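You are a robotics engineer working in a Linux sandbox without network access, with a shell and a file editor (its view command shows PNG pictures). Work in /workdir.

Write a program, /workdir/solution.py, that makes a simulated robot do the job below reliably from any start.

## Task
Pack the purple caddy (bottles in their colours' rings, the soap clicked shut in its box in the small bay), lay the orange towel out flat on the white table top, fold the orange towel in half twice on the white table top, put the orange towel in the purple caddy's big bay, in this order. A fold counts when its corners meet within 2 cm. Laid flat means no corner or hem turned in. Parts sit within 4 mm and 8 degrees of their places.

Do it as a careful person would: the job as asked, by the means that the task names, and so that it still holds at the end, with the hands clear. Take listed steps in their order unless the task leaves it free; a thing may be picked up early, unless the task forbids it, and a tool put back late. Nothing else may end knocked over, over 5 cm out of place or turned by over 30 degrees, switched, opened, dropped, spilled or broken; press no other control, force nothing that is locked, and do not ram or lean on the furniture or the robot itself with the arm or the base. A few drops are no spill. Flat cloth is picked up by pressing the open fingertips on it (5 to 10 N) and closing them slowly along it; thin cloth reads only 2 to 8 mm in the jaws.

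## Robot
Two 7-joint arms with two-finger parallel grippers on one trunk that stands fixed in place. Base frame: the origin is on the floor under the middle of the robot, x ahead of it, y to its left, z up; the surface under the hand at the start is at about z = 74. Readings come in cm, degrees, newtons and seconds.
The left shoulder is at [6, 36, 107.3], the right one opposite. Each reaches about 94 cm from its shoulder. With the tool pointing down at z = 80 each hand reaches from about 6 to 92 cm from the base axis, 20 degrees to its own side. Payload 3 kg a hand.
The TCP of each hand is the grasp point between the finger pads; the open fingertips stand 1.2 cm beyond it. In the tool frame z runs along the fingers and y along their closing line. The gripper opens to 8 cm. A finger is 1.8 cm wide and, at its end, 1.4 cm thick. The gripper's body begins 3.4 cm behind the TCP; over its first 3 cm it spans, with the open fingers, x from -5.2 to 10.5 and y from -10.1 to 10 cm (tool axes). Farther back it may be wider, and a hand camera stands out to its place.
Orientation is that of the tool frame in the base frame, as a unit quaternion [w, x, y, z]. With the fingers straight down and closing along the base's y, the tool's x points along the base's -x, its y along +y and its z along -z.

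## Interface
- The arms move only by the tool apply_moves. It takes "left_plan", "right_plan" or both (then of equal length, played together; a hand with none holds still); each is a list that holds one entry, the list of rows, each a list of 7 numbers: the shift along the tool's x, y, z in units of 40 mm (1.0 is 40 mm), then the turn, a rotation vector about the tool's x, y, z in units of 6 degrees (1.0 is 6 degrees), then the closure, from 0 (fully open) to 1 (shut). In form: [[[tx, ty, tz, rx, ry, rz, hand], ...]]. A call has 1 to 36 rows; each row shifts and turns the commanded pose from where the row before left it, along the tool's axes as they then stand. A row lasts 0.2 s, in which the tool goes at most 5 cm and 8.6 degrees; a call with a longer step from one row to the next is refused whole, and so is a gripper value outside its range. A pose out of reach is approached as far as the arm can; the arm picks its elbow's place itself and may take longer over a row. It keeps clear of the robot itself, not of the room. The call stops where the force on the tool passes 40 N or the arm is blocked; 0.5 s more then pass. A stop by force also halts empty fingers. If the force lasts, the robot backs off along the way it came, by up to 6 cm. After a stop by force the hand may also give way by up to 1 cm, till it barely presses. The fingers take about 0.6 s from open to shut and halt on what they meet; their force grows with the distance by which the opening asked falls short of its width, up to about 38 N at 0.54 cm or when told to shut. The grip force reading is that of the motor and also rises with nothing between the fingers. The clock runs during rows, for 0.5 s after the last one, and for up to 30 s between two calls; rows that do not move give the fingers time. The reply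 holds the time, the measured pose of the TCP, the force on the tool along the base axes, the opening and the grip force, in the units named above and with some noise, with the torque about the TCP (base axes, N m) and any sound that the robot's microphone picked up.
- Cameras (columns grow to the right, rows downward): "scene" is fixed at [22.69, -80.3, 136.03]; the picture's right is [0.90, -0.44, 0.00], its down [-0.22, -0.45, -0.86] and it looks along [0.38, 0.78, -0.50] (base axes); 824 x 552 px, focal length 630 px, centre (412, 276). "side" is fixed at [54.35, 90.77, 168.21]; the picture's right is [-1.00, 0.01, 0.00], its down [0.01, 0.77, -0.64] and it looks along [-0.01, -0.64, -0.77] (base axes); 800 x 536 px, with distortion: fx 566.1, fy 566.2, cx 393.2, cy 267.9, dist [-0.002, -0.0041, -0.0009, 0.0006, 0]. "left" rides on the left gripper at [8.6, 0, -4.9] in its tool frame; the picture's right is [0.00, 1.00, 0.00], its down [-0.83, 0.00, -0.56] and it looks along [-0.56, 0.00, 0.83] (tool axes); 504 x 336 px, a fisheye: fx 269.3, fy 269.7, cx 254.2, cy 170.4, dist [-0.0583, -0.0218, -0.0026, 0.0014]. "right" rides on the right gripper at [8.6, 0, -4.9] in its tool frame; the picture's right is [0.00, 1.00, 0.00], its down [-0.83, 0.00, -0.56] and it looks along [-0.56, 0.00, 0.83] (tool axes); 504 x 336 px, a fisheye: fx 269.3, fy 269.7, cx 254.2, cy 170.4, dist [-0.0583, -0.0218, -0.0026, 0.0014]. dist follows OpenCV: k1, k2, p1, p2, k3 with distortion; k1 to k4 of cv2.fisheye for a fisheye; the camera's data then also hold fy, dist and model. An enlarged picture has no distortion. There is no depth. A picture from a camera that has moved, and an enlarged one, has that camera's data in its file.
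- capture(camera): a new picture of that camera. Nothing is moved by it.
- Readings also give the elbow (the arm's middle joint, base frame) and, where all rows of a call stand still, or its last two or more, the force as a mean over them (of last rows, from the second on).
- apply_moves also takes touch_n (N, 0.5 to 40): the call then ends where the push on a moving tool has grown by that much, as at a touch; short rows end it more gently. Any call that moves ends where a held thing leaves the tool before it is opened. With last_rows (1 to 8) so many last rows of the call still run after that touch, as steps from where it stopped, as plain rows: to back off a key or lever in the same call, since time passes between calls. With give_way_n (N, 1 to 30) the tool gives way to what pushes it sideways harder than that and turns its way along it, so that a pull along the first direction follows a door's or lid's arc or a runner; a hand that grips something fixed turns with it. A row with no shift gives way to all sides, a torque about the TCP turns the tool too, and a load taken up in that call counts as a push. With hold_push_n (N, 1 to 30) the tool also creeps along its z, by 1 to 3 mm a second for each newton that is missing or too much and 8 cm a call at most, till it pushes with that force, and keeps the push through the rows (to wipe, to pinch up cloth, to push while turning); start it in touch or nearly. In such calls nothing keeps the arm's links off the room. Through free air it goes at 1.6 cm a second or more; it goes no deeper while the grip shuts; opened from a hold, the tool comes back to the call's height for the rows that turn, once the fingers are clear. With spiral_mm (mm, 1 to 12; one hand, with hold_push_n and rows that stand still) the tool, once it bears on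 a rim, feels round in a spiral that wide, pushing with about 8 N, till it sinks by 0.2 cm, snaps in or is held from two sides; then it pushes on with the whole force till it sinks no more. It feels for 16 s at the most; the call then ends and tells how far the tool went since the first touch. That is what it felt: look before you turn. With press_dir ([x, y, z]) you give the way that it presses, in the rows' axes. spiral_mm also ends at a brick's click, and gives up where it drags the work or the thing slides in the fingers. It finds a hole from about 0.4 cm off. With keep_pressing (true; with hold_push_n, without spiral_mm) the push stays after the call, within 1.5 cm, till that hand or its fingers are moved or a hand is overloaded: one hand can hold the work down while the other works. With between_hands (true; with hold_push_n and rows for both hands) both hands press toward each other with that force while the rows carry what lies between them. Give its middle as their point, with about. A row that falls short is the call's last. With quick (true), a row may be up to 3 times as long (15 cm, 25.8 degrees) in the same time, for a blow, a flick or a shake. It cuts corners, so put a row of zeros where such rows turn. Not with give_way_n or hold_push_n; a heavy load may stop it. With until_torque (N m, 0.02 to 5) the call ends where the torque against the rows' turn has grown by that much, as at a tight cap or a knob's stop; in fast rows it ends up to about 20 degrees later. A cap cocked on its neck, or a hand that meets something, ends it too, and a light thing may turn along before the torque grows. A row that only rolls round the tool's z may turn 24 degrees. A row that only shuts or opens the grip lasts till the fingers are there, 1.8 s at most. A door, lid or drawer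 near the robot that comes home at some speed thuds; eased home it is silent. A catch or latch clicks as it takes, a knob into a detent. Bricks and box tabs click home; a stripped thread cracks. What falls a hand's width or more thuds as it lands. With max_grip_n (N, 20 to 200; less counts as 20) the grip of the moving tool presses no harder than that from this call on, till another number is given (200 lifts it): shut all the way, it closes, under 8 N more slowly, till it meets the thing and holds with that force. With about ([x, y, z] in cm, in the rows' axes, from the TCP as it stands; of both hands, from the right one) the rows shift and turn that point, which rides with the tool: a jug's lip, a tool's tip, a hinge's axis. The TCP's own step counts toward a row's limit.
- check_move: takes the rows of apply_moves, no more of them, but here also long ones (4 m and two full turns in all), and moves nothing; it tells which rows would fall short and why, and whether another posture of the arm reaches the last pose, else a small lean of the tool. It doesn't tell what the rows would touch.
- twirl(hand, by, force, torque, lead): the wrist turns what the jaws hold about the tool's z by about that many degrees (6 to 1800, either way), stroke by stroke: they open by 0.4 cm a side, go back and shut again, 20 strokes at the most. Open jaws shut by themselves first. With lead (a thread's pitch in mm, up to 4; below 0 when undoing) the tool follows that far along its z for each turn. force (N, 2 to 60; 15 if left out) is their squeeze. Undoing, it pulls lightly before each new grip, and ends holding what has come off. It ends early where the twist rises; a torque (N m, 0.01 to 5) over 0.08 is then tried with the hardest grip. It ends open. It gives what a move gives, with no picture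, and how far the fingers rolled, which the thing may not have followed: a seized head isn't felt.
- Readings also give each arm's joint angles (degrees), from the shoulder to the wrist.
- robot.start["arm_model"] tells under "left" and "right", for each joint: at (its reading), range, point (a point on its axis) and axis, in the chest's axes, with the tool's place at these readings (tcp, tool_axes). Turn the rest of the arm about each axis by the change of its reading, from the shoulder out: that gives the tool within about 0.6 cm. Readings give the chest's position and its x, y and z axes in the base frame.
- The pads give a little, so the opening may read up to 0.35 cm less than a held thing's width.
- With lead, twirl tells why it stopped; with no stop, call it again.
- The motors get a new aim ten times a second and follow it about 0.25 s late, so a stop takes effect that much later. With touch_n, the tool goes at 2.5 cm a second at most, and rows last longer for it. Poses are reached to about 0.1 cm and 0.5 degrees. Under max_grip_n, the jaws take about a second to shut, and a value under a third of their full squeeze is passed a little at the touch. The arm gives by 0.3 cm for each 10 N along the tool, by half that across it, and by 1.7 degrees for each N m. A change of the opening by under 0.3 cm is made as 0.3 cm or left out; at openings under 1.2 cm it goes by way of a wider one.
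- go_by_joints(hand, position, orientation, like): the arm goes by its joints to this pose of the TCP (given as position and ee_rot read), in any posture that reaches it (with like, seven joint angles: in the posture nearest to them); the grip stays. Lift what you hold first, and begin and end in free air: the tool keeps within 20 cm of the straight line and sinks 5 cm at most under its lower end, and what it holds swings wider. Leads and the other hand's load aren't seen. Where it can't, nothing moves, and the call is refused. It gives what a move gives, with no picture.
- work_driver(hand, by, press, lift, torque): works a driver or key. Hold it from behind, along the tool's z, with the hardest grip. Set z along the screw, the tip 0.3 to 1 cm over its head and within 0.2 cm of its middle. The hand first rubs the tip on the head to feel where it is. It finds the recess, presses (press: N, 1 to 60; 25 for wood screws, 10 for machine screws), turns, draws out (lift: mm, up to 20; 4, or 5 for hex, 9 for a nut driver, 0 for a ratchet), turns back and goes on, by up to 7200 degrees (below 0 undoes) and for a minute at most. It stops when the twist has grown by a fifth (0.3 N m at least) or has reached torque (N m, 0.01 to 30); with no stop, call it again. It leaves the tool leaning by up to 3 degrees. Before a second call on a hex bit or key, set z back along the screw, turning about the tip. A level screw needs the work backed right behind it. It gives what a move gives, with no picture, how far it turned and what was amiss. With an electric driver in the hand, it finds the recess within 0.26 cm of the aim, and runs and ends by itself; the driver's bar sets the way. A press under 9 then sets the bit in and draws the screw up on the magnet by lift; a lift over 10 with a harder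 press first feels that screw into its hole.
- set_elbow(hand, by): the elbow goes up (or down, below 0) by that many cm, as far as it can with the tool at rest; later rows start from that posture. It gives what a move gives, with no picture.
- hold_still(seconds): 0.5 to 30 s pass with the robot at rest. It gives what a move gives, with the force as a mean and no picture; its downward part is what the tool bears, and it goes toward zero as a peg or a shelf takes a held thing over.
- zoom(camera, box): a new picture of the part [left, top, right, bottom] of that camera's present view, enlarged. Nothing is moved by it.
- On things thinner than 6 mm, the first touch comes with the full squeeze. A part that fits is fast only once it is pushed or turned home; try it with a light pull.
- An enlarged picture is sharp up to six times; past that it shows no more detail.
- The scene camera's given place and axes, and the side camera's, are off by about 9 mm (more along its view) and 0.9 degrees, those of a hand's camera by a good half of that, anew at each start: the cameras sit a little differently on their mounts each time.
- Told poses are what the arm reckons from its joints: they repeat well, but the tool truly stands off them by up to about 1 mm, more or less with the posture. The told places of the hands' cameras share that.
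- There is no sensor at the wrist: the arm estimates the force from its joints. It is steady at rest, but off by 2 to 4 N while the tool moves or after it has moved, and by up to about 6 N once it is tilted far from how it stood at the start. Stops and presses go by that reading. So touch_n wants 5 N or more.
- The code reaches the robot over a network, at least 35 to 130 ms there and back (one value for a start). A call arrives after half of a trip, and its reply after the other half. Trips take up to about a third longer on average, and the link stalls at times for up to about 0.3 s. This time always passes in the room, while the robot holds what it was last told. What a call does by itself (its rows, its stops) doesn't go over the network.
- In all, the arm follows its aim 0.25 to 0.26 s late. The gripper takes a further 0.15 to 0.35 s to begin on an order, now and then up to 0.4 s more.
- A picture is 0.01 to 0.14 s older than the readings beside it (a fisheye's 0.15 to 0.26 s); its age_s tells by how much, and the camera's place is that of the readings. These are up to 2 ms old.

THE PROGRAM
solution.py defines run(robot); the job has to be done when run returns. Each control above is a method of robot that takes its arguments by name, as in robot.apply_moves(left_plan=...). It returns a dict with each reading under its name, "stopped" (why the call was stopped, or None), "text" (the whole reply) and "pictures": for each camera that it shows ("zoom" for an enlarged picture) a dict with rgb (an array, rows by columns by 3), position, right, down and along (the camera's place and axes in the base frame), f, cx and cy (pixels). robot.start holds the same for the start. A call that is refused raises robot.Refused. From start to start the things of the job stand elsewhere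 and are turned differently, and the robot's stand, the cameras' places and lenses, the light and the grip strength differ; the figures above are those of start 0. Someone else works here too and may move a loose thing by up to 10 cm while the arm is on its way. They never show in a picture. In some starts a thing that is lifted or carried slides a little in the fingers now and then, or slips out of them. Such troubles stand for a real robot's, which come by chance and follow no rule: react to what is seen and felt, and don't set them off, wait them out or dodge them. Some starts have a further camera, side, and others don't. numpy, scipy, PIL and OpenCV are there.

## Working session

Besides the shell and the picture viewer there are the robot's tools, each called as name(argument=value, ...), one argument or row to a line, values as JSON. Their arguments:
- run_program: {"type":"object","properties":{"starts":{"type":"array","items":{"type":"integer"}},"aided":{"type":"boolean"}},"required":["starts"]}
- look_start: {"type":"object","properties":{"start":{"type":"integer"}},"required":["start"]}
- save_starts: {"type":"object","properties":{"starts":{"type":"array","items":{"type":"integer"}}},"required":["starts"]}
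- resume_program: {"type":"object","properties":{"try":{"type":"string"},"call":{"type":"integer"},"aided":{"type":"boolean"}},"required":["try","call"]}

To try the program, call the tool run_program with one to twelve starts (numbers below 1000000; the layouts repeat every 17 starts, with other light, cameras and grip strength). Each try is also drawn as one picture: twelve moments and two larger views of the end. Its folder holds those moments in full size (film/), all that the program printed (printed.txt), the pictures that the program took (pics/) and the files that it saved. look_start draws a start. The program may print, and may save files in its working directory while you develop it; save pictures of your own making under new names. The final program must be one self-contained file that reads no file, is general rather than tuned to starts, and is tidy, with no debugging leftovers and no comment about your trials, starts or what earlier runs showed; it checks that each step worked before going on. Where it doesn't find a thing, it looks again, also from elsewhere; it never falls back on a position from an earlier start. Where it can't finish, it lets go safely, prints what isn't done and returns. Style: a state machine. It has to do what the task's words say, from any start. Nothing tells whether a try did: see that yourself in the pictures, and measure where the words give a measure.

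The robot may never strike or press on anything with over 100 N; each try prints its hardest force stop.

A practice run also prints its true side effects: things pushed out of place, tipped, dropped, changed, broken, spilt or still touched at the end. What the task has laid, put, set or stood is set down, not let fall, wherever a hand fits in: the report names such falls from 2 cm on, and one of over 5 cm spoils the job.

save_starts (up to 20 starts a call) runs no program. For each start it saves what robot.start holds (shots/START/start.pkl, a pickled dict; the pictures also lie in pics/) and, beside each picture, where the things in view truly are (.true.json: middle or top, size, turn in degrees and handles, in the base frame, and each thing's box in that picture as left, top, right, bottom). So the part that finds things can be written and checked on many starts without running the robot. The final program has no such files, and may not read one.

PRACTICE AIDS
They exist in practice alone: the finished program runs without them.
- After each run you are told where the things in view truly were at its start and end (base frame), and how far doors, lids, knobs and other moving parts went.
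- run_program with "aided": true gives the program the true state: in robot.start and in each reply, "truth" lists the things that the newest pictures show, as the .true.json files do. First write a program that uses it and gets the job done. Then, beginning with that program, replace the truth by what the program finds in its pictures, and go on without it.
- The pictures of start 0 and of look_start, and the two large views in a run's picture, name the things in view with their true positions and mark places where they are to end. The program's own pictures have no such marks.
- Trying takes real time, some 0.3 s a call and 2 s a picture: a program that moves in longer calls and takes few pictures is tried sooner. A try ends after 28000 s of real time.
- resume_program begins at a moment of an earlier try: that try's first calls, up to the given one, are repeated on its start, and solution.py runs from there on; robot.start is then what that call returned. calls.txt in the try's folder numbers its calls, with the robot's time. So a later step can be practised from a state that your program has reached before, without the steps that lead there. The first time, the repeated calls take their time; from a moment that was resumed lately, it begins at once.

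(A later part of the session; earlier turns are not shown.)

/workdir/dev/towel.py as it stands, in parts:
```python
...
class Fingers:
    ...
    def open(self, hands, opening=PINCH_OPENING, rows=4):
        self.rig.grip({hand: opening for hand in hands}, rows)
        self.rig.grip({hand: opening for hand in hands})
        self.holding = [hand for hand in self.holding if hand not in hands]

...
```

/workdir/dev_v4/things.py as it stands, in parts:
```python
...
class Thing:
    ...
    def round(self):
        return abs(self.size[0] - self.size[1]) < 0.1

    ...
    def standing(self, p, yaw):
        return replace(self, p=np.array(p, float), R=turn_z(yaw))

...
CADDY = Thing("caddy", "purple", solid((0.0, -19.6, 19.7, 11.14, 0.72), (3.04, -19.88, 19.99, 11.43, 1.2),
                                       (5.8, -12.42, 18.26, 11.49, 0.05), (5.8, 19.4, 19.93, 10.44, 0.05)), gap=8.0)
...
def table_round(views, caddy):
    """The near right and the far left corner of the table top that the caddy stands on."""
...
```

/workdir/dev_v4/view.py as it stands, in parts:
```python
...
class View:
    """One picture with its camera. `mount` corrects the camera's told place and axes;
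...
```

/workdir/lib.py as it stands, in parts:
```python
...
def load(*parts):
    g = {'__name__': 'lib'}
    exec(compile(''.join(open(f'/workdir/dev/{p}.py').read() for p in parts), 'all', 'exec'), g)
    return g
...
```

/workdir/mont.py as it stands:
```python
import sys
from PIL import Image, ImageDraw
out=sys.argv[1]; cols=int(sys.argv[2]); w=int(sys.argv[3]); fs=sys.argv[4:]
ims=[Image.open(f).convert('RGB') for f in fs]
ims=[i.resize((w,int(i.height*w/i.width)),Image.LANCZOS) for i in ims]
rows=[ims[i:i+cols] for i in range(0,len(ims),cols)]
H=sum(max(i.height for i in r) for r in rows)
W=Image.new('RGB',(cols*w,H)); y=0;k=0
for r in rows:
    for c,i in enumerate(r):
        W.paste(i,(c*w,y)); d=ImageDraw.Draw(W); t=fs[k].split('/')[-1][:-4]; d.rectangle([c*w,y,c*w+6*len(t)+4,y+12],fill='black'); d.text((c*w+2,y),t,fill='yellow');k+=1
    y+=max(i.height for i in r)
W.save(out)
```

```bash
cd /workdir; python3 - <<'EOF'
import json,glob,re
L={0:(58,-20),1:(58,-40),2:(53,-35),3:(73,-45),4:(58,-40),5:(58,-40),6:(68,-30),7:(63,-25),8:(63,-35),9:(58,-25),10:(48,-50),11:(53,-35),12:(63,-35),13:(58,-40),14:(53,-30),15:(48,-40),16:(53,-35)}
seen={}
for d in sorted(glob.glob('runs/*_start*')):
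    s=int(d.split('start')[1])
    try: l=json.load(open(d+'/pics/000_left.json')); r=json.load(open(d+'/pics/000_right.json'))
    except Exception: continue
    if s in seen or s<17: continue
    seen[s]=1; cx,cy=L[s%17]
    print(s,s%17,l['position'],r['position'],'left-edge %.1f'%(l['position'][1]-cy-78.5),'right-cy %.1f'%(r['position'][1]-cy), l['right'],r['right'])
EOF
```

```text
18 1 [38.77, 25.2, 110.84] [41.47, -17.08, 112.57] left-edge -13.3 right-cy 22.9 [-0.0024, 1.0, 0.0003] [-0.0022, 1.0, 0.0005]
21 4 [45.12, 25.71, 109.26] [51.19, -27.3, 112.98] left-edge -12.8 right-cy 12.7 [-0.0, 1.0, 0.0015] [-0.0005, 1.0, 0.0]
41 7 [39.64, 40.4, 107.56] [55.81, -16.92, 110.09] left-edge -13.1 right-cy 8.1 [0.0021, 1.0, -0.0] [0.0009, 1.0, 0.0001]
19 2 [52.51, 33.62, 107.91] [45.49, -16.63, 110.81] left-edge -9.9 right-cy 18.4 [-0.0018, 1.0, -0.0001] [-0.002, 1.0, -0.0006]
20 3 [42.61, 14.22, 112.57] [45.93, -33.76, 105.26] left-edge -19.3 right-cy 11.2 [-0.0001, 1.0, -0.0008] [-0.0012, 1.0, -0.0004]
28 11 [49.24, 25.35, 105.99] [54.4, -24.6, 104.69] left-edge -18.1 right-cy 10.4 [-0.0011, 1.0, 0.0003] [0.0007, 1.0, 0.0005]
33 16 [35.05, 27.37, 111.35] [50.33, -23.37, 106.98] left-edge -16.1 right-cy 11.6 [0.0, 1.0, -0.0008] [0.0039, 1.0, -0.0013]
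34 0 [39.29, 47.14, 110.88] [49.5, -0.97, 103.47] left-edge -11.4 right-cy 19.0 [-0.001, 1.0, 0.0] [-0.0012, 1.0, -0.0007]
35 1 [51.42, 27.37, 112.3] [46.36, -17.69, 112.43] left-edge -11.1 right-cy 22.3 [-0.0013, 1.0, -0.0003] [-0.0005, 1.0, -0.0006]
40 6 [47.65, 33.3, 112.42] [53.63, -17.39, 107.35] left-edge -15.2 right-cy 12.6 [-0.0, 1.0, -0.001] [-0.0004, 1.0, -0.0015]
42 8 [50.19, 36.11, 109.61] [48.05, -14.79, 107.8] left-edge -7.4 right-cy 20.2 [-0.0025, 1.0, -0.0005] [-0.0011, 1.0, -0.0007]
44 10 [31.9, 6.36, 111.73] [36.62, -38.88, 103.57] left-edge -22.1 right-cy 11.1 [0.0007, 1.0, -0.0005] [0.0018, 1.0, -0.0003]
46 12 [51.17, 27.95, 110.63] [46.32, -23.31, 111.74] left-edge -15.5 right-cy 11.7 [0.0024, 1.0, 0.0021] [0.001, 1.0, 0.0008]
49 15 [44.72, 19.03, 104.29] [45.42, -17.16, 113.63] left-edge -19.5 right-cy 22.8 [-0.0017, 1.0, 0.0009] [-0.002, 1.0, 0.0006]
51 0 [32.72, 45.23, 113.65] [59.28, -4.79, 113.59] left-edge -13.3 right-cy 15.2 [-0.0003, 1.0, -0.0002] [0.0003, 1.0, -0.0001]
52 1 [41.16, 18.61, 103.45] [53.59, -22.68, 112.67] left-edge -19.9 right-cy 17.3 [-0.0009, 1.0, 0.0] [-0.0001, 1.0, -0.0005]
53 2 [51.7, 26.95, 110.57] [49.36, -23.07, 105.71] left-edge -16.5 right-cy 11.9 [-0.0011, 1.0, -0.0003] [-0.0005, 1.0, -0.0003]
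54 3 [45.41, 23.64, 111.58] [44.24, -26.04, 110.45] left-edge -9.9 right-cy 19.0 [-0.0004, 1.0, 0.0007] [-0.0003, 1.0, 0.0005]
55 4 [55.01, 25.45, 112.92] [44.26, -25.31, 107.32] left-edge -13.0 right-cy 14.7 [0.0096, 1.0, 0.0022] [0.0002, 1.0, -0.0015]
56 5 [41.65, 17.98, 109.57] [44.45, -22.92, 112.07] left-edge -20.5 right-cy 17.1 [-0.0005, 1.0, 0.0017] [-0.0015, 1.0, 0.0008]
57 6 [49.07, 35.31, 109.88] [57.87, -13.83, 110.69] left-edge -13.2 right-cy 16.2 [-0.0011, 1.0, 0.0] [-0.003, 1.0, -0.0027]
58 7 [40.04, 34.48, 108.95] [47.18, -9.36, 112.19] left-edge -19.0 right-cy 15.6 [-0.0019, 1.0, 0.0001] [-0.0033, 1.0, -0.001]
59 8 [50.76, 30.58, 110.89] [44.31, -17.12, 107.56] left-edge -12.9 right-cy 17.9 [-0.0006, 1.0, 0.0006] [-0.0009, 1.0, 0.0007]
60 9 [32.25, 34.52, 109.23] [39.32, -7.39, 104.97] left-edge -19.0 right-cy 17.6 [-0.0019, 1.0, -0.0004] [-0.0032, 1.0, -0.002]
61 10 [44.45, 13.57, 113.83] [45.54, -38.65, 104.17] left-edge -14.9 right-cy 11.4 [0.0014, 1.0, 0.0014] [0.0002, 1.0, 0.0]
62 11 [51.74, 32.11, 103.28] [41.69, -19.61, 106.55] left-edge -11.4 right-cy 15.4 [0.0005, 1.0, -0.0001] [-0.0001, 1.0, -0.0004]
63 12 [40.28, 21.81, 110.6] [39.72, -17.85, 103.67] left-edge -21.7 right-cy 17.1 [-0.0013, 1.0, -0.0018] [-0.0007, 1.0, -0.0017]
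64 13 [49.2, 28.11, 113.64] [42.89, -26.16, 113.2] left-edge -10.4 right-cy 13.8 [0.0004, 1.0, -0.0004] [-0.0002, 1.0, -0.0012]
65 14 [41.83, 30.95, 110.11] [53.38, -19.89, 112.99] left-edge -17.5 right-cy 10.1 [-0.0013, 1.0, 0.0003] [-0.0017, 1.0, 0.0006]
66 15 [41.91, 17.86, 110.26] [51.27, -21.82, 107.3] left-edge -20.6 right-cy 18.2 [0.0024, 1.0, 0.0002] [0.0013, 1.0, 0.0003]
67 16 [46.02, 23.72, 106.89] [45.0, -15.21, 109.11] left-edge -19.8 right-cy 19.8 [0.0004, 1.0, -0.0005] [0.0007, 1.0, -0.0004]
68 0 [34.48, 43.11, 103.86] [50.82, 1.18, 108.65] left-edge -15.4 right-cy 21.2 [0.0011, 1.0, -0.0003] [0.001, 1.0, -0.0004]
69 1 [55.91, 23.21, 108.15] [49.55, -22.77, 103.98] left-edge -15.3 right-cy 17.2 [0.0007, 1.0, 0.0008] [-0.0014, 1.0, -0.0012]
70 2 [39.09, 27.88, 106.07] [43.36, -17.46, 112.26] left-edge -15.6 right-cy 17.5 [0.0021, 1.0, -0.0002] [0.003, 1.0, 0.0003]
71 3 [53.52, 16.73, 114.22] [42.48, -26.17, 107.82] left-edge -16.8 right-cy 18.8 [0.0004, 1.0, -0.0] [0.0006, 1.0, -0.0006]
72 4 [40.23, 23.66, 104.69] [40.39, -17.53, 113.31] left-edge -14.8 right-cy 22.5 [-0.0011, 1.0, -0.0003] [0.0002, 1.0, 0.0005]
73 5 [52.49, 18.48, 104.3] [37.79, -23.03, 110.36] left-edge -20.0 right-cy 17.0 [-0.0005, 1.0, -0.0028] [-0.0002, 1.0, -0.0029]
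76 8 [48.74, 31.84, 107.77] [51.37, -22.11, 108.49] left-edge -11.7 right-cy 12.9 [-0.0015, 1.0, 0.0005] [-0.0016, 1.0, 0.0002]
77 9 [20.31, 71.22, 106.6] [32.33, -5.18, 110.17] left-edge 17.7 right-cy 19.8 [-0.0018, 1.0, 0.0008] [-0.0012, 1.0, 0.0004]
78 10 [45.87, 11.22, 103.4] [44.58, -36.82, 112.38] left-edge -17.3 right-cy 13.2 [0.0002, 1.0, 0.0001] [-0.0006, 1.0, -0.0006]
80 12 [49.39, 24.52, 103.27] [42.17, -14.03, 105.79] left-edge -19.0 right-cy 21.0 [-0.0009, 1.0, -0.0] [-0.0, 1.0, 0.0003]
82 14 [40.1, 32.02, 112.85] [47.62, -16.34, 111.65] left-edge -16.5 right-cy 13.7 [0.0005, 1.0, -0.0012] [0.0003, 1.0, -0.0006]
83 15 [50.02, 24.04, 107.86] [43.92, -27.83, 106.59] left-edge -14.5 right-cy 12.2 [-0.0009, 1.0, 0.0006] [-0.0013, 1.0, 0.0]
85 0 [37.25, 44.41, 110.2] [45.34, -0.38, 112.22] left-edge -14.1 right-cy 19.6 [-0.0001, 1.0, -0.0021] [-0.0006, 1.0, -0.0023]
86 1 [45.51, 29.08, 113.67] [47.63, -19.78, 105.88] left-edge -9.4 right-cy 20.2 [-0.0011, 1.0, -0.0006] [-0.0013, 1.0, -0.0003]
88 3 [53.98, 15.08, 110.65] [43.94, -33.97, 103.94] left-edge -18.4 right-cy 11.0 [-0.0012, 1.0, -0.0001] [-0.0015, 1.0, 0.0003]
90 5 [44.18, 20.32, 113.65] [53.88, -21.64, 110.36] left-edge -18.2 right-cy 18.4 [-0.0011, 1.0, -0.0012] [-0.0014, 1.0, -0.0015]
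91 6 [35.06, 29.76, 107.12] [56.96, -20.07, 110.43] left-edge -18.7 right-cy 9.9 [-0.0, 1.0, 0.0011] [-0.0007, 1.0, 0.0001]
92 7 [48.58, 35.72, 108.78] [55.87, -18.34, 113.4] left-edge -17.8 right-cy 6.7 [-0.0013, 1.0, -0.0009] [-0.0018, 1.0, 0.0001]
93 8 [49.42, 25.64, 111.35] [44.32, -24.49, 108.65] left-edge -17.9 right-cy 10.5 [-0.0006, 1.0, -0.0011] [-0.0003, 1.0, -0.0012]
```

save_starts(
  starts=[200,201,202,203,204,205,206,207,208,209,210,211,212,213,214,215,216,217,218,77],
)

```text
shots/200: start.pkl, pics/000_scene.true.json, pics/000_right.true.json, pics/000_left.true.json, pics/000_side.true.json
shots/201: start.pkl, pics/000_scene.true.json, pics/000_right.true.json, pics/000_left.true.json, pics/000_side.true.json
shots/202: start.pkl, pics/000_scene.true.json, pics/000_right.true.json, pics/000_left.true.json, pics/000_side.true.json
shots/203: start.pkl, pics/000_scene.true.json, pics/000_right.true.json, pics/000_left.true.json, pics/000_side.true.json
shots/204: start.pkl, pics/000_scene.true.json, pics/000_right.true.json, pics/000_left.true.json, pics/000_side.true.json
shots/205: start.pkl, pics/000_scene.true.json, pics/000_right.true.json, pics/000_left.true.json, pics/000_side.true.json
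shots/206: start.pkl, pics/000_scene.true.json, pics/000_right.true.json, pics/000_left.true.json, pics/000_side.true.json
shots/207: start.pkl, pics/000_scene.true.json, pics/000_right.true.json, pics/000_left.true.json, pics/000_side.true.json
shots/208: start.pkl, pics/000_scene.true.json, pics/000_right.true.json, pics/000_left.true.json, pics/000_side.true.json
shots/209: start.pkl, pics/000_scene.true.json, pics/000_right.true.json, pics/000_left.true.json, pics/000_side.true.json
shots/210: start.pkl, pics/000_scene.true.json, pics/000_right.true.json, pics/000_left.true.json, pics/000_side.true.json
shots/211: start.pkl, pics/000_scene.true.json, pics/000_right.true.json, pics/000_left.true.json, pics/000_side.true.json
shots/212: start.pkl, pics/000_scene.true.json, pics/000_right.true.json, pics/000_left.true.json, pics/000_side.true.json
shots/213: start.pkl, pics/000_scene.true.json, pics/000_right.true.json, pics/000_left.true.json, pics/000_side.true.json
shots/214: start.pkl, pics/000_scene.true.json, pics/000_right.true.json, pics/000_left.true.json, pics/000_side.true.json
shots/215: start.pkl, pics/000_scene.true.json, pics/000_right.true.json, pics/000_left.true.json, pics/000_side.true.json
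shots/216: start.pkl, pics/000_scene.true.json, pics/000_right.true.json, pics/000_left.true.json, pics/000_side.true.json
shots/217: start.pkl, pics/000_scene.true.json, pics/000_right.true.json, pics/000_left.true.json, pics/000_side.true.json
shots/218: start.pkl, pics/000_scene.true.json, pics/000_right.true.json, pics/000_left.true.json, pics/000_side.true.json
shots/77: start.pkl, pics/000_scene.true.json, pics/000_right.true.json, pics/000_left.true.json, pics/000_side.true.json
```

save_starts(
  starts=[300,301,302,303,304,305,306,307,308,309,310,311,312,313,314,315,316,317,318,319],
)

```text
shots/300: start.pkl, pics/000_scene.true.json, pics/000_right.true.json, pics/000_left.true.json, pics/000_side.true.json
shots/301: start.pkl, pics/000_scene.true.json, pics/000_right.true.json, pics/000_left.true.json, pics/000_side.true.json
shots/302: start.pkl, pics/000_scene.true.json, pics/000_right.true.json, pics/000_left.true.json, pics/000_side.true.json
shots/303: start.pkl, pics/000_scene.true.json, pics/000_right.true.json, pics/000_left.true.json, pics/000_side.true.json
shots/304: start.pkl, pics/000_scene.true.json, pics/000_right.true.json, pics/000_left.true.json, pics/000_side.true.json
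shots/305: start.pkl, pics/000_scene.true.json, pics/000_right.true.json, pics/000_left.true.json, pics/000_side.true.json
shots/306: start.pkl, pics/000_scene.true.json, pics/000_right.true.json, pics/000_left.true.json, pics/000_side.true.json
shots/307: start.pkl, pics/000_scene.true.json, pics/000_right.true.json, pics/000_left.true.json, pics/000_side.true.json
shots/308: start.pkl, pics/000_scene.true.json, pics/000_right.true.json, pics/000_left.true.json, pics/000_side.true.json
shots/309: start.pkl, pics/000_scene.true.json, pics/000_right.true.json, pics/000_left.true.json, pics/000_side.true.json
shots/310: start.pkl, pics/000_scene.true.json, pics/000_right.true.json, pics/000_left.true.json, pics/000_side.true.json
shots/311: start.pkl, pics/000_scene.true.json, pics/000_right.true.json, pics/000_left.true.json, pics/000_side.true.json
shots/312: start.pkl, pics/000_scene.true.json, pics/000_right.true.json, pics/000_left.true.json, pics/000_side.true.json
shots/313: start.pkl, pics/000_scene.true.json, pics/000_right.true.json, pics/000_left.true.json, pics/000_side.true.json
shots/314: start.pkl, pics/000_scene.true.json, pics/000_right.true.json, pics/000_left.true.json, pics/000_side.true.json
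shots/315: start.pkl, pics/000_scene.true.json, pics/000_right.true.json, pics/000_left.true.json, pics/000_side.true.json
shots/316: start.pkl, pics/000_scene.true.json, pics/000_right.true.json, pics/000_left.true.json, pics/000_side.true.json
shots/317: start.pkl, pics/000_scene.true.json, pics/000_right.true.json, pics/000_left.true.json, pics/000_side.true.json
shots/318: start.pkl, pics/000_scene.true.json, pics/000_right.true.json, pics/000_left.true.json, pics/000_side.true.json
shots/319: start.pkl, pics/000_scene.true.json, pics/000_right.true.json, pics/000_left.true.json, pics/000_side.true.json
```

save_starts(
  starts=[51230,51231,51232,51233,51234,51235,51236,51237,51238,51239,51240,51241,51242,51243,51244,51245,51246,51247,51248,51249],
)

```text
shots/51230: start.pkl, pics/000_scene.true.json, pics/000_right.true.json, pics/000_left.true.json, pics/000_side.true.json
shots/51231: start.pkl, pics/000_scene.true.json, pics/000_right.true.json, pics/000_left.true.json, pics/000_side.true.json
shots/51232: start.pkl, pics/000_scene.true.json, pics/000_right.true.json, pics/000_left.true.json, pics/000_side.true.json
shots/51233: start.pkl, pics/000_scene.true.json, pics/000_right.true.json, pics/000_left.true.json, pics/000_side.true.json
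shots/51234: start.pkl, pics/000_scene.true.json, pics/000_right.true.json, pics/000_left.true.json, pics/000_side.true.json
shots/51235: start.pkl, pics/000_scene.true.json, pics/000_right.true.json, pics/000_left.true.json, pics/000_side.true.json
shots/51236: start.pkl, pics/000_scene.true.json, pics/000_right.true.json, pics/000_left.true.json, pics/000_side.true.json
shots/51237: start.pkl, pics/000_scene.true.json, pics/000_right.true.json, pics/000_left.true.json, pics/000_side.true.json
shots/51238: start.pkl, pics/000_scene.true.json, pics/000_right.true.json, pics/000_left.true.json, pics/000_side.true.json
shots/51239: start.pkl, pics/000_scene.true.json, pics/000_right.true.json, pics/000_left.true.json, pics/000_side.true.json
shots/51240: start.pkl, pics/000_scene.true.json, pics/000_right.true.json, pics/000_left.true.json, pics/000_side.true.json
shots/51241: start.pkl, pics/000_scene.true.json, pics/000_right.true.json, pics/000_left.true.json, pics/000_side.true.json
shots/51242: start.pkl, pics/000_scene.true.json, pics/000_right.true.json, pics/000_left.true.json, pics/000_side.true.json
shots/51243: start.pkl, pics/000_scene.true.json, pics/000_right.true.json, pics/000_left.true.json, pics/000_side.true.json
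shots/51244: start.pkl, pics/000_scene.true.json, pics/000_right.true.json, pics/000_left.true.json, pics/000_side.true.json
shots/51245: start.pkl, pics/000_scene.true.json, pics/000_right.true.json, pics/000_left.true.json, pics/000_side.true.json
shots/51246: start.pkl, pics/000_scene.true.json, pics/000_right.true.json, pics/000_left.true.json, pics/000_side.true.json
shots/51247: start.pkl, pics/000_scene.true.json, pics/000_right.true.json, pics/000_left.true.json, pics/000_side.true.json
shots/51248: start.pkl, pics/000_scene.true.json, pics/000_right.true.json, pics/000_left.true.json, pics/000_side.true.json
shots/51249: start.pkl, pics/000_scene.true.json, pics/000_right.true.json, pics/000_left.true.json, pics/000_side.true.json
```

```bash
cd /workdir; cat > st.py <<'EOF'
import pickle,glob,json,numpy as np,sys
for s in sorted(int(p.split('/')[-1]) for p in glob.glob('shots/*') if p.split('/')[-1].isdigit()):
    if s<int(sys.argv[1]): continue
    st=pickle.load(open(f'shots/{s}/start.pkl','rb'))
    T={}
    for f in glob.glob(f'shots/{s}/**/*.true.json',recursive=True):
        d=json.load(open(f)); d=d if isinstance(d,list) else d.get('things',d)
        for t in d: T[t['name']]=t
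    c=T.get('bath caddy',{}).get('centre')
    e=c and round(st['left_position'][1]-c[1]-78.5,1); r=c and round(st['right_position'][1]-c[1],1)
    print(s,s%17,np.round(st['left_position']),np.round(st['right_position']),c[:2],'L-edge',e,'R-cy',r,'side' in st['pictures'],'ODD' if not(-23<e<-6 and 5<r<24) else '')
EOF
python3 st.py 17
```

```text
77 9 [ 29.  71. 102.] [ 41.  -5. 106.] [58.0, -25.0] L-edge 17.7 R-cy 19.8 True ODD
200 13 [ 56.  17. 101.] [ 58. -25. 105.] [58.0, -40.0] L-edge -21.2 R-cy 14.6 True 
201 14 [ 51.  28. 109.] [ 48.  -7. 102.] [53.0, -30.0] L-edge -20.5 R-cy 22.9 True 
202 15 [ 54.  20. 103.] [ 60. -24. 107.] [48.0, -40.0] L-edge -18.2 R-cy 16.1 True 
203 16 [ 49.  29. 101.] [ 59. -14.  99.] [53.0, -35.0] L-edge -14.6 R-cy 20.7 True 
204 0 [ 46.  42. 106.] [ 59.   2. 102.] [58.0, -20.0] L-edge -16.3 R-cy 21.8 True 
205 1 [55. 19. 99.] [ 58. -18. 103.] [58.0, -40.0] L-edge -19.5 R-cy 21.6 True 
206 2 [ 54.  33. 101.] [ 48. -21. 106.] [53.0, -35.0] L-edge -11.0 R-cy 14.2 True 
207 3 [ 50.  16. 100.] [ 55. -34. 109.] [73.0, -45.0] L-edge -17.0 R-cy 11.0 True 
208 4 [65. 22. 99.] [ 47. -21. 108.] [58.0, -40.0] L-edge -16.8 R-cy 18.7 True 
209 5 [ 63.  29. 104.] [ 58. -23. 105.] [58.0, -40.0] L-edge -9.4 R-cy 16.7 True 
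210 6 [ 33.  68. 107.] [ 56. -13.  99.] [68.0, -30.0] L-edge 19.5 R-cy 17.4 True ODD
211 7 [ 44.  36. 106.] [ 48.  -6. 103.] [63.0, -25.0] L-edge -17.7 R-cy 18.6 True 
212 8 [ 49.  22. 104.] [ 57. -22.  99.] [63.0, -35.0] L-edge -21.9 R-cy 13.4 True 
213 9 [ 52.  44. 102.] [ 53.  -4. 105.] [58.0, -25.0] L-edge -9.6 R-cy 21.4 True 
214 10 [53.  7. 99.] [ 46. -31. 108.] [48.0, -50.0] L-edge -21.9 R-cy 18.8 True 
215 11 [ 59.  35. 100.] [ 53. -16. 106.] [53.0, -35.0] L-edge -8.9 R-cy 19.3 True 
216 12 [ 49.  23. 103.] [ 59. -15. 109.] [63.0, -35.0] L-edge -20.1 R-cy 20.1 True 
217 13 [ 61.  32. 105.] [ 57. -27. 100.] [58.0, -40.0] L-edge -6.5 R-cy 13.0 True 
218 14 [51. 33. 99.] [ 59. -18. 105.] [53.0, -30.0] L-edge -15.5 R-cy 12.4 True 
300 11 [ 57.  29. 102.] [ 51. -19. 104.] [53.0, -35.0] L-edge -14.2 R-cy 16.0 True 
301 12 [ 45.  26. 105.] [ 53. -20. 103.] [63.0, -35.0] L-edge -17.1 R-cy 15.3 True 
302 13 [ 53.  28. 105.] [ 49. -18.  98.] [58.0, -40.0] L-edge -10.2 R-cy 21.9 True 
303 14 [ 55.  32. 102.] [ 63. -18. 103.] [53.0, -30.0] L-edge -16.3 R-cy 12.4 True 
304 15 [55. 18. 99.] [ 50. -20. 107.] [48.0, -40.0] L-edge -20.1 R-cy 20.0 True 
305 16 [ 48.  28. 102.] [ 60. -22.  99.] [53.0, -35.0] L-edge -15.5 R-cy 13.4 True 
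306 0 [ 42.  39. 101.] [56. -9. 99.] [58.0, -20.0] L-edge -19.5 R-cy 11.2 True 
307 1 [ 59.  24. 100.] [ 60. -30. 109.] [58.0, -40.0] L-edge -14.2 R-cy 10.1 True 
308 2 [ 46.  24. 104.] [ 66. -15. 108.] [53.0, -35.0] L-edge -19.2 R-cy 20.4 True Traceback (most recent call last):
  File "/workdir/st.py", line 11, in <module>
    print(s,s%17,np.round(st['left_position']),np.round(st['right_position']),c[:2],'L-edge',e,'R-cy',r,'side' in st['pictures'],'ODD' if not(-23<e<-6 and 5<r<24) else '')
                                                                              ~^^^^
TypeError: 'NoneType' object is not subscriptable
```

```bash
cd /workdir; sed -i "s/    c=T.get('bath caddy',{}).get('centre')/    c=T.get('bath caddy',{}).get('centre') or [0,0]/" st.py; python3 st.py 309 | awk '{printf "%s | ", $0; if(NR%2==0) print ""}' | sed -E 's/ +/ /g'; python3 mont.py /tmp/m.png 4 400 shots/77/pics/000_{scene,left,right,side}.png shots/210/pics/000_{scene,left,right,side}.png shots/309/pics/000_{scene,left,right,side}.png
```

```text
309 3 [ 65. 26. 107.] [ 47. -24. 108.] [0, 0] L-edge -52.6 R-cy -23.8 True ODD | 310 4 [ 54. 19. 107.] [ 47. -25. 101.] [58.0, -40.0] L-edge -19.5 R-cy 15.4 True | 
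311 5 [52. 16. 99.] [ 47. -23. 102.] [58.0, -40.0] L-edge -22.2 R-cy 16.9 True | 312 6 [ 46. 29. 109.] [ 59. -21. 104.] [68.0, -30.0] L-edge -19.1 R-cy 9.2 True | 
313 7 [ 44. 29. 104.] [ 48. -8. 103.] [63.0, -25.0] L-edge -24.2 R-cy 17.2 True ODD | 314 8 [ 55. 28. 106.] [ 61. -27. 108.] [63.0, -35.0] L-edge -15.0 R-cy 8.1 True | 
315 9 [ 50. 45. 103.] [ 51. -4. 105.] [58.0, -25.0] L-edge -8.6 R-cy 21.4 True | 316 10 [ 57. 11. 101.] [ 53. -35. 109.] [48.0, -50.0] L-edge -17.7 R-cy 15.0 True | 
317 11 [ 51. 26. 109.] [ 56. -21. 105.] [53.0, -35.0] L-edge -17.4 R-cy 13.9 True | 318 12 [48. 24. 99.] [ 64. -27. 102.] [63.0, -35.0] L-edge -19.9 R-cy 8.4 True | 
319 13 [ 51. 22. 104.] [ 49. -25. 104.] [58.0, -40.0] L-edge -16.9 R-cy 15.1 True | 51230 9 [ 49. 41. 104.] [ 41. -6. 105.] [58.0, -25.0] L-edge -13.0 R-cy 19.2 True | 
51231 10 [ 48. 8. 100.] [ 55. -31. 100.] [48.0, -50.0] L-edge -20.9 R-cy 18.7 True | 51232 11 [ 60. 26. 100.] [ 50. -16. 105.] [53.0, -35.0] L-edge -17.6 R-cy 19.0 True | 
51233 12 [ 47. 25. 104.] [ 58. -15. 101.] [63.0, -35.0] L-edge -18.4 R-cy 19.7 True | 51234 13 [ 66. 20. 105.] [ 61. -31. 100.] [58.0, -40.0] L-edge -18.0 R-cy 9.3 True | 
51235 14 [ 53. 30. 100.] [ 41. -6. 109.] [53.0, -30.0] L-edge -18.0 R-cy 24.1 True ODD | 51236 15 [ 63. 28. 109.] [ 55. -29. 108.] [48.0, -40.0] L-edge -10.3 R-cy 11.2 True | 
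51237 16 [ 57. 23. 105.] [ 51. -17. 103.] [53.0, -35.0] L-edge -20.2 R-cy 18.4 True | 51238 0 [ 42. 34. 101.] [ 48. -5. 104.] [58.0, -20.0] L-edge -24.0 R-cy 14.7 True ODD | 
51239 1 [ 56. 19. 104.] [ 55. -27. 106.] [58.0, -40.0] L-edge -19.5 R-cy 13.2 True | 51240 2 [ 48. 31. 105.] [ 51. -12. 108.] [53.0, -35.0] L-edge -12.7 R-cy 22.9 True | 
51241 3 [ 67. 16. 104.] [ 58. -33. 99.] [73.0, -45.0] L-edge -17.0 R-cy 11.5 True | 51242 4 [ 58. 22. 103.] [ 55. -26. 107.] [58.0, -40.0] L-edge -16.1 R-cy 13.8 True | 
51243 5 [ 61. 27. 100.] [ 63. -26. 106.] [58.0, -40.0] L-edge -12.0 R-cy 13.7 True | 51244 6 [ 49. 32. 108.] [ 60. -13. 101.] [68.0, -30.0] L-edge -16.2 R-cy 16.9 True | 
51245 7 [ 45. 29. 108.] [ 53. -13. 99.] [63.0, -25.0] L-edge -24.3 R-cy 12.2 True ODD | 51246 8 [ 50. 21. 106.] [ 58. -23. 105.] [63.0, -35.0] L-edge -22.4 R-cy 11.7 True | 
51247 9 [ 47. 29. 100.] [52. -9. 99.] [58.0, -25.0] L-edge -24.5 R-cy 15.5 True ODD | 51248 10 [ 53. 14. 101.] [ 50. -44. 99.] [48.0, -50.0] L-edge -14.3 R-cy 6.2 True | 
51249 11 [ 53. 25. 104.] [ 64. -28. 104.] [53.0, -35.0] L-edge -18.9 R-cy 6.6 True | 
```

View /tmp/m.png

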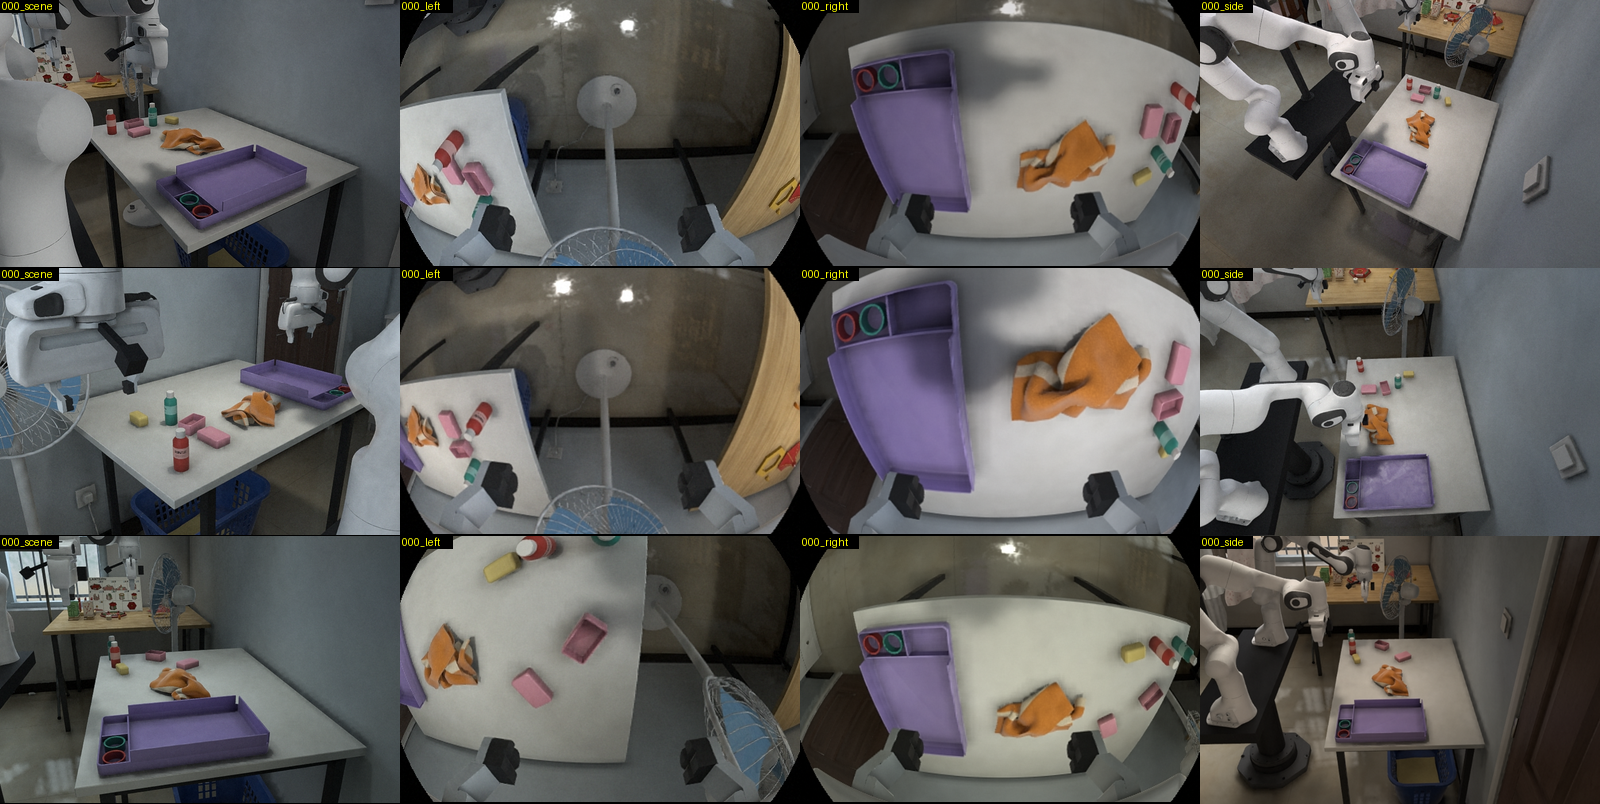

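```bash
cd /workdir; grep -n "def table_round" -A32 dev/*.py | grep -v x_ | cut -d- -f3- | head -50; sed -n 110,181p dev/survey.py; sed -n 1,148p dev/view.py; cat lib.py
```

```text
dev/things.py:235:def table_round(views, caddy):
    """The near right and the far left corner of the table top that the caddy stands on."""
    low, high = caddy.points[:, :2].min(axis=0) - 2.0, caddy.points[:, :2].max(axis=0) + 2.0
    charts = [Chart(view, low - [20.0, 5.0], high + [35.0, 85.0], 0.3) for view in views]
    high[1] = table_edge(charts, 1, 1, low, high)
    return (np.array([table_edge(charts, 0, -1, low, high), low[1]]),
            np.array([table_edge(charts, 0, 1, low, high), high[1]]))


def candidates(views, makes, low, high, hiders=()):
    """Where things of one colour stand between two corners, best first, each with the view that shows it."""
    found, area = [], makes[0].size[0] * makes[0].size[1]
    for view in views:
        chart = Chart(view, low - 6.0, high + 6.0, 0.3, UP * (TABLE_Z + makes[0].size[2] / 2))
        for other in hiders:
            chart.seen &= ~chart.grown(chart.inside(chart.cast(other.hull)), 0.5)
        for part in chart.parts(chart.mask(makes[0].colour), min(makes[0].gap, 4.5), 0.3 * area)[:4]:
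            for make in makes:
                guess = make.standing(at(chart.xy[part].mean(axis=0), TABLE_Z), 0.0)
                for outline in outlines(view, guess, 0.3 * norm(make.size) + 2.0, hiders)[:1]:
                    thing, misfit = fitted_any_way_round(guess, [outline])
                    misfit /= outline.weight * (1.0 + norm(make.size) / 40.0)
                    if misfit < 0.2 and outline.whole > 0.3 and (thing.p[:2] > low).all() and (thing.p[:2] < high).all():
                        found.append((misfit + 0.3 * (1.0 - outline.whole), thing, view))
    best = []
    for _, thing, view in sorted(found, key=lambda entry: entry[0]):
        if all(norm(thing.p - other.p) > 4.5 for other, _ in best):
            best.append((thing, view))
    return best


def ring_at(view, colour, expected, reach):
    """The middle of the ring's top within reach of that point, and how much of the ring shows."""
                        ("left", world.high[1] - 32.0), ("right", world.caddy.p[1])):
            self.hands.take_turn(hand)
            views += self.sweep(hand, y)
            missing = self.find_loose(views, makes)
            if not missing:
                return
        raise Setback("not to be seen: " + ", ".join(make.name for make in missing))

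    def both_lanes(self):
        """Views of the whole table."""
        views = []
        lanes = {"left": self.world.high[1] - 22.0, "right": self.world.caddy.p[1] + 14.0}
        for hand in sorted(HANDS, key=self.hands.parked):
            self.hands.take_turn(hand)
            views += self.sweep(hand, lanes[hand])
        return views

    def refit(self, thing, views, reach, hiders=()):
        """The thing where these views agree that it stands, within reach of its last place; None if they don't."""
        hiders = self.world.lookalikes(thing) + list(hiders)
        seen = [outline for view in views for outline in outlines(view, thing, reach, hiders)[:1]]
        found, misfit = fitted(thing, seen) if len(seen) > 1 else (None, np.inf)
        log('   refit', thing.name, len(seen), misfit, found and found.p - thing.p)  # DBG
        return found if misfit < 0.1 + norm(thing.size) / 600.0 else None

    def stray(self, thing, views):
        """Looks for a thing that has left its place and may have fallen over."""
        world, patches = self.world, []
        hiders = world.lookalikes(thing) + [world.goal(other) for other in world.packed.values()]
        for view in views:
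            chart = Chart(view, world.low, world.high, 0.3, UP * (TABLE_Z + 2.0))
            for other in hiders:
                chart.seen &= ~chart.inside(chart.cast(other.hull))
            patches += [(part.sum(), chart.xy[part].mean(axis=0)) for part in chart.parts(chart.mask(thing.colour), 3.0, 6.0)[:3]]
        tried = []
        for _, centre in sorted(patches, key=lambda patch: -patch[0]):
            if len(tried) < 3 and all(norm(centre - other) > 6.0 for other in tried):
                tried.append(centre)
                hand = min(HANDS, key=lambda h: abs(norm(centre - SHOULDER[h][:2]) - 45.0))
                found = fitted_however_it_lies(thing, centre, self.circle(hand, centre), hiders)
                if found is not None:
                    return found
        raise Setback(f"the {thing.name} is not to be seen on the table")

    def inspect_caddy(self):
        """Views of the caddy's small bays."""
        return self.circle("right", self.world.caddy.place([-12.0, 0.0, 0.0]))

    def review(self):
        """Looks the table over again and notes where everything has come to lie."""
        world, views = self.world, self.both_lanes()
        caddy = self.refit(world.caddy, views, 12.0)
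        if caddy is None and self.find_caddy(views):
            caddy = self.refit(world.caddy, views, 3.0)
        if caddy is not None and norm(caddy.p - world.caddy.p) + abs(wrap(caddy.yaw - world.caddy.yaw)) / 3.0 > 0.6:
            world.caddy = caddy
        self.find_towel(views)
        if LID.name in world.loose and SOAP.name not in world.loose:
            box = world.loose[BOX.name]
            shut = self.refit(SHUT_BOX.standing(box.p, box.yaw), views, 3.0)
            if shut is not None:
                world.loose[BOX.name] = shut
                del world.loose[LID.name]
        strays = []
        for name in sorted(world.loose, key=lambda name: name != BOX.name):
            thing = world.loose[name]
            in_place = name != LID.name and world.off_place(thing, views) < 1.0
            found = world.goal(thing) if in_place else self.refit(thing.on_table(), views, 6.0)
            world.loose[name] = found or thing
            strays += [thing] * (found is None)
        for thing in strays:
            world.loose[thing.name] = self.stray(thing, views)


# ---------------------------------------------------------------- pictures

# colour: middle hue, spread of hue, least saturation
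COLOURS = {"orange": (27, 11, 0.36), "pink": (333, 23, 0.17), "yellow": (52, 13, 0.22),
           "purple": (257, 25, 0.17), "green": (170, 22, 0.25), "red": (3, 12, 0.38)}


class View:
    """One picture with its camera. `mount` corrects the camera's told place and axes;
    `opening` is that of the fingers which stand in a hand's picture."""

    def __init__(self, picture, mount=np.zeros(6), opening=None):
        self.opening = opening
        self.focal = np.array([picture["f"], picture.get("fy", picture["f"])], float)
        self.centre = np.array([picture["cx"], picture["cy"]], float)
        self.fisheye = np.array(picture["dist"][:4]) if picture.get("model") == "fisheye" else None
        axes = np.array([picture["right"], picture["down"], picture["along"]], float).T
        self.told = np.array(picture["position"], float), Rotation.from_matrix(axes).as_matrix()
        self.remount(mount)
        smooth = cv2.GaussianBlur(picture["rgb"].astype(np.float32), (0, 0), 0.7)
        self.rgb = smooth / self.tint(picture["rgb"]).astype(np.float32)

    def remount(self, mount):
        self.p = self.told[0] + self.told[1] @ mount[:3]
        self.R = self.told[1] @ turn(mount[3:])

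    @staticmethod
    def tint(rgb):
        """The colour cast of the picture's bright greys, which are mostly the table."""
        pixels = cv2.blur(rgb, (5, 5))[::3, ::3].reshape(-1, 3).astype(float)
        top = pixels.max(axis=1)
        grey = pixels[(np.ptp(pixels, axis=1) < 0.22 * top) & (top < 250) & (top > 40)]
        if len(grey) < 50:
            return np.ones(3)
        grey = grey[grey.sum(axis=1) >= np.median(grey.sum(axis=1))]
        return np.median(grey / grey.mean(axis=1, keepdims=True), axis=0)

    def local(self, points):
        return (np.asarray(points, float) - self.p) @ self.R

    def project(self, points):
        """The pixels of these points of the room, and which of them are in sight."""
        local = self.local(points)
        slopes = local[..., :2] / np.maximum(local[..., 2:], 1e-3)
        seen = local[..., 2] > 1.0
        if self.opening is not None:
            between_fingers = (abs(slopes[..., 0]) < (self.opening - 1.2) / 19.0) & (slopes[..., 1] < 0.5)
            seen &= between_fingers | (slopes[..., 1] < 0.28)
        if self.fisheye is not None:
            radius = np.maximum(np.linalg.norm(slopes, axis=-1, keepdims=True), 1e-9)
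            angle = np.arctan(radius)
            slopes = slopes / radius * angle * np.polyval(np.r_[self.fisheye[::-1], 1.0], angle ** 2)
            seen &= angle[..., 0] < 1.0
        pixels = slopes * self.focal + self.centre
        return pixels, seen & ((pixels > 1.0) & (pixels < np.array(self.rgb.shape[1::-1]) - 2.0)).all(axis=-1)


class Chart:
    """What one view shows of a plane, laid out as a grid of cells between two corners."""

    def __init__(self, view, low, high, cell=0.2, origin=UP * TABLE_Z, axes=np.eye(3)):
        self.view, self.low, self.cell, self.origin, self.axes = view, np.array(low, float), cell, origin, axes
        x, y = np.meshgrid(np.arange(low[0], high[0], cell), np.arange(low[1], high[1], cell), indexing="ij")
        self.xy = np.stack([x, y], axis=-1)
        pixels, self.seen = view.project(self.points(self.xy))
        self.seen[[0, -1]] = self.seen[:, [0, -1]] = False
        self.rgb = cv2.remap(view.rgb, pixels.clip(-9.0, 9999.0).astype(np.float32), None, cv2.INTER_LINEAR)
        self.hue, self.saturation, self.brightness = cv2.split(cv2.cvtColor(self.rgb, cv2.COLOR_RGB2HSV))

    @staticmethod
    def facing(view, centre, radius):
        """The chart round a point, square to the line of sight."""
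        back = unit(view.p - centre)
        across = unit(np.cross(view.R[:, 1], back))
        cell = max(norm(view.p - centre) / view.focal[0] / 1.3, radius / 250.0)
        return Chart(view, [-radius] * 2, [radius] * 2, cell, centre, np.array([across, np.cross(back, across), back]))

    def points(self, xy):
        return self.origin + xy @ self.axes[:2]

    def cast(self, points):
        """Where these points of the room show on the chart."""
        eye, rays = self.axes @ (self.view.p - self.origin), (points - self.view.p) @ self.axes.T
        return eye[:2] - rays[..., :2] * eye[2] / np.minimum(rays[..., 2:], -0.1)

    def disc(self, radius):
        size = 2 * max(1, int(round(radius / self.cell))) + 1
        return cv2.getStructuringElement(cv2.MORPH_ELLIPSE, (size, size))

    def grown(self, mask, radius):
        """The mask with its border moved out by that radius, and by one cell at least."""
        distance = cv2.distanceTransform((~mask).astype(np.uint8), cv2.DIST_L2, cv2.DIST_MASK_PRECISE)
        return distance <= max(1.2, radius / self.cell)

    def mask(self, colour, speck=0.2):
        middle, spread, least = COLOURS[colour]
        mask = (abs(wrap(self.hue - middle)) < spread) & (self.saturation > least) & (self.brightness > 15)
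        return self.grown(~self.grown(~(mask & self.seen), speck), speck)

    def parts(self, mask, gap, least):
        """The mask's parts of at least that area, largest first; gaps up to that width are bridged."""
        labels, count = ndimage.label(self.grown(mask, gap / 2))
        areas = np.bincount(labels[mask], minlength=count + 1) * self.cell ** 2
        return [mask & (labels == k) for k in np.argsort(-areas) if k and areas[k] >= least]

    def cells(self, xy):
        index = np.round((np.asarray(xy) - self.low) / self.cell).astype(int)
        return tuple(np.moveaxis(index.clip(0, np.array(self.seen.shape) - 1), -1, 0))

    def border(self, mask):
        contours, _ = cv2.findContours(mask.astype(np.uint8), cv2.RETR_EXTERNAL, cv2.CHAIN_APPROX_NONE)
        return np.concatenate(contours)[:, 0, ::-1] * self.cell + self.low

    def inside(self, xy):
        """The cells within the convex hull of these points of the chart."""
        corners = np.round((xy - self.low) / self.cell).clip(-3e4, 3e4).astype(np.int32)[:, ::-1]
        mask = np.zeros(self.seen.shape, np.uint8)
        return cv2.fillConvexPoly(mask, cv2.convexHull(np.ascontiguousarray(corners)), 1) > 0


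BEARINGS = direction(np.arange(0.0, 360.0, 7.5))


class Outline:
    """A patch of a chart as the planes through the camera that touch it, one for each bearing.
    Bearings where the patch is cut off, or where the body `cover` may hide it, are left out."""

    def __init__(self, chart, mask, cover=None):
        self.view = chart.view
        border = chart.border(mask)
        reach = border @ BEARINGS
        cut = chart.grown(~chart.seen, 0.25 + chart.cell)[chart.cells(border)]
        extent = reach.max(axis=0)
        whole = reach[cut].max(axis=0, initial=-np.inf) < extent - 0.3
        self.whole = whole.mean()
        if cover is not None:
            whole &= (chart.cast(cover) @ BEARINGS).max(axis=0) < extent - 0.3
        bearings = BEARINGS.T[whole]
        tips = border[reach.argmax(axis=0)[whole]] + 0.4 * chart.cell * bearings
        normals = np.cross(chart.points(tips) - self.view.p, bearings @ [[0, 1], [-1, 0]] @ chart.axes[:2])
        self.normals = normals / np.linalg.norm(normals, axis=1, keepdims=True) @ self.view.R
        self.weight = 20.0 / max(20.0, norm(chart.origin - self.view.p))

    def misfit(self, points):
        """By how much the body with these points passes the outline, weighted for distance."""
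        return self.weight * (self.view.local(points) @ self.normals.T).max(axis=0)
import json, glob, pickle, numpy as np
from PIL import Image
def load(*parts):
    g = {'__name__': 'lib'}
    exec(compile(''.join(open(f'/workdir/dev/{p}.py').read() for p in parts), 'all', 'exec'), g)
    return g
def pic(path):
    p = json.load(open(path[:-4] + '.json')); p['rgb'] = np.array(Image.open(path).convert('RGB')); return p
def things(i):
    T = {}
    for f in glob.glob(f'/workdir/shots/{i}/pics/*.true.json'):
        for t in json.load(open(f))['things']: T[t['name']] = t
    return T
```

```bash
cd /workdir; sed -n 205,242p dev/things.py; python3 - <<'EOF'
import lib,pickle,glob,numpy as np
g=lib.load('core','view','things','plan','world','dbg'); globals().update(g)
L={0:(58,-20),1:(58,-40),2:(53,-35),3:(73,-45),4:(58,-40),5:(58,-40),6:(68,-30),7:(63,-25),8:(63,-35),9:(58,-25),10:(48,-50),11:(53,-35),12:(63,-35),13:(58,-40),14:(53,-30),15:(48,-40),16:(53,-35)}
out=[]
for s in sorted(int(p.split('/')[-1]) for p in glob.glob('shots/*') if p.split('/')[-1].isdigit()):
    st=pickle.load(open(f'shots/{s}/start.pkl','rb')); cx,cy=L[s%17]
    caddy=CADDY.standing(np.array([cx,cy,74.]),0.)
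    v=[View(st['pictures'][h],opening=8.0) for h in ('left',)]
    try: lo,hi=table_round(v,caddy); out.append('%d:%.1f'%(s,hi[1]-cy-78.5))
    except Exception as e: out.append('%d:%s'%(s,e))
print(' '.join(out))
EOF
```

```text
    left = misfit(fit.x)[:-len(fit.x)]
    return fit.x[:6], moved(fit.x), float(np.minimum(abs(left), 0.6).mean())


def unevenness(view, thing):
    """How much the brightness varies across the thing: a hollow shows more than a smooth top."""
    chart = Chart.facing(view, thing.centre, norm(thing.size))
    face = ~chart.grown(~chart.inside(chart.cast(thing.points)), 0.6) & chart.seen
    shade = np.log(cv2.GaussianBlur(chart.brightness, (0, 0), 0.15 / chart.cell) + 5.0)
    return float(np.hypot(*np.gradient(shade, chart.cell))[face].mean()) if face.any() else 0.0


def table_edge(charts, axis, side, low, high):
    """Where the bright table top ends beyond the rectangle low..high, along one axis and to one side."""
    grid = np.moveaxis(charts[0].xy, axis, 0)[::side]
    places, beside = grid[2:-2, 0, axis], grid[0, :, 1 - axis]
    abreast = (beside > low[1 - axis]) & (beside < high[1 - axis])
    shades = [np.where(chart.seen & (chart.saturation < 0.45), np.log(chart.brightness + 5.0), np.nan)
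              for chart in charts]
    shades = np.hstack([np.moveaxis(shade, axis, 0)[::side, abreast] for shade in shades])
    steps = shades[:-4] - shades[4:]
    start = high[axis] if side > 0 else low[axis]
    known = (np.isfinite(steps).sum(axis=1) * charts[0].cell > 15.0) & (side * places > side * start)
    if not known.any():
        return start
    places, drop = places[known], np.nanmedian(steps[known], axis=1)
    edges = np.flatnonzero((drop > 0.2) & (drop >= ndimage.maximum_filter1d(drop, 7)))
    return float(places[edges[0]] if len(edges) else places[-1])


def table_round(views, caddy):
    """The near right and the far left corner of the table top that the caddy stands on."""
    low, high = caddy.points[:, :2].min(axis=0) - 2.0, caddy.points[:, :2].max(axis=0) + 2.0
    charts = [Chart(view, low - [20.0, 5.0], high + [35.0, 85.0], 0.3) for view in views]
    high[1] = table_edge(charts, 1, 1, low, high)
    return (np.array([table_edge(charts, 0, -1, low, high), low[1]]),
            np.array([table_edge(charts, 0, 1, low, high), high[1]]))

0:0.2 1:0.5 2:0.5 3:0.5 4:-0.4 5:0.2 6:0.2 7:0.8 8:0.5 9:0.2 10:0.8 11:-0.1 12:0.2 13:0.2 14:-0.1 15:0.5 16:0.8 77:0.8 200:0.5 201:0.8 202:0.8 203:0.2 204:-0.1 205:1.1 206:0.2 207:-0.1 208:-0.1 209:0.5 210:0.8 211:0.2 212:-0.1 213:0.5 214:-1.0 215:0.8 216:1.4 217:0.2 218:0.8 300:0.5 301:-0.4 302:0.8 303:0.2 304:-0.1 305:0.8 306:0.2 307:0.8 308:-0.1 309:-0.1 310:1.7 311:-1.0 312:0.5 313:0.2 314:0.8 315:0.2 316:1.4 317:-0.4 318:-0.1 319:0.8 51230:0.2 51231:0.8 51232:0.5 51233:0.5 51234:0.2 51235:0.5 51236:0.5 51237:-0.1 51238:-1.0 51239:-0.4 51240:0.5 51241:0.2 51242:0.5 51243:8.9 51244:1.1 51245:1.1 51246:0.2 51247:0.5 51248:1.4 51249:0.2
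```

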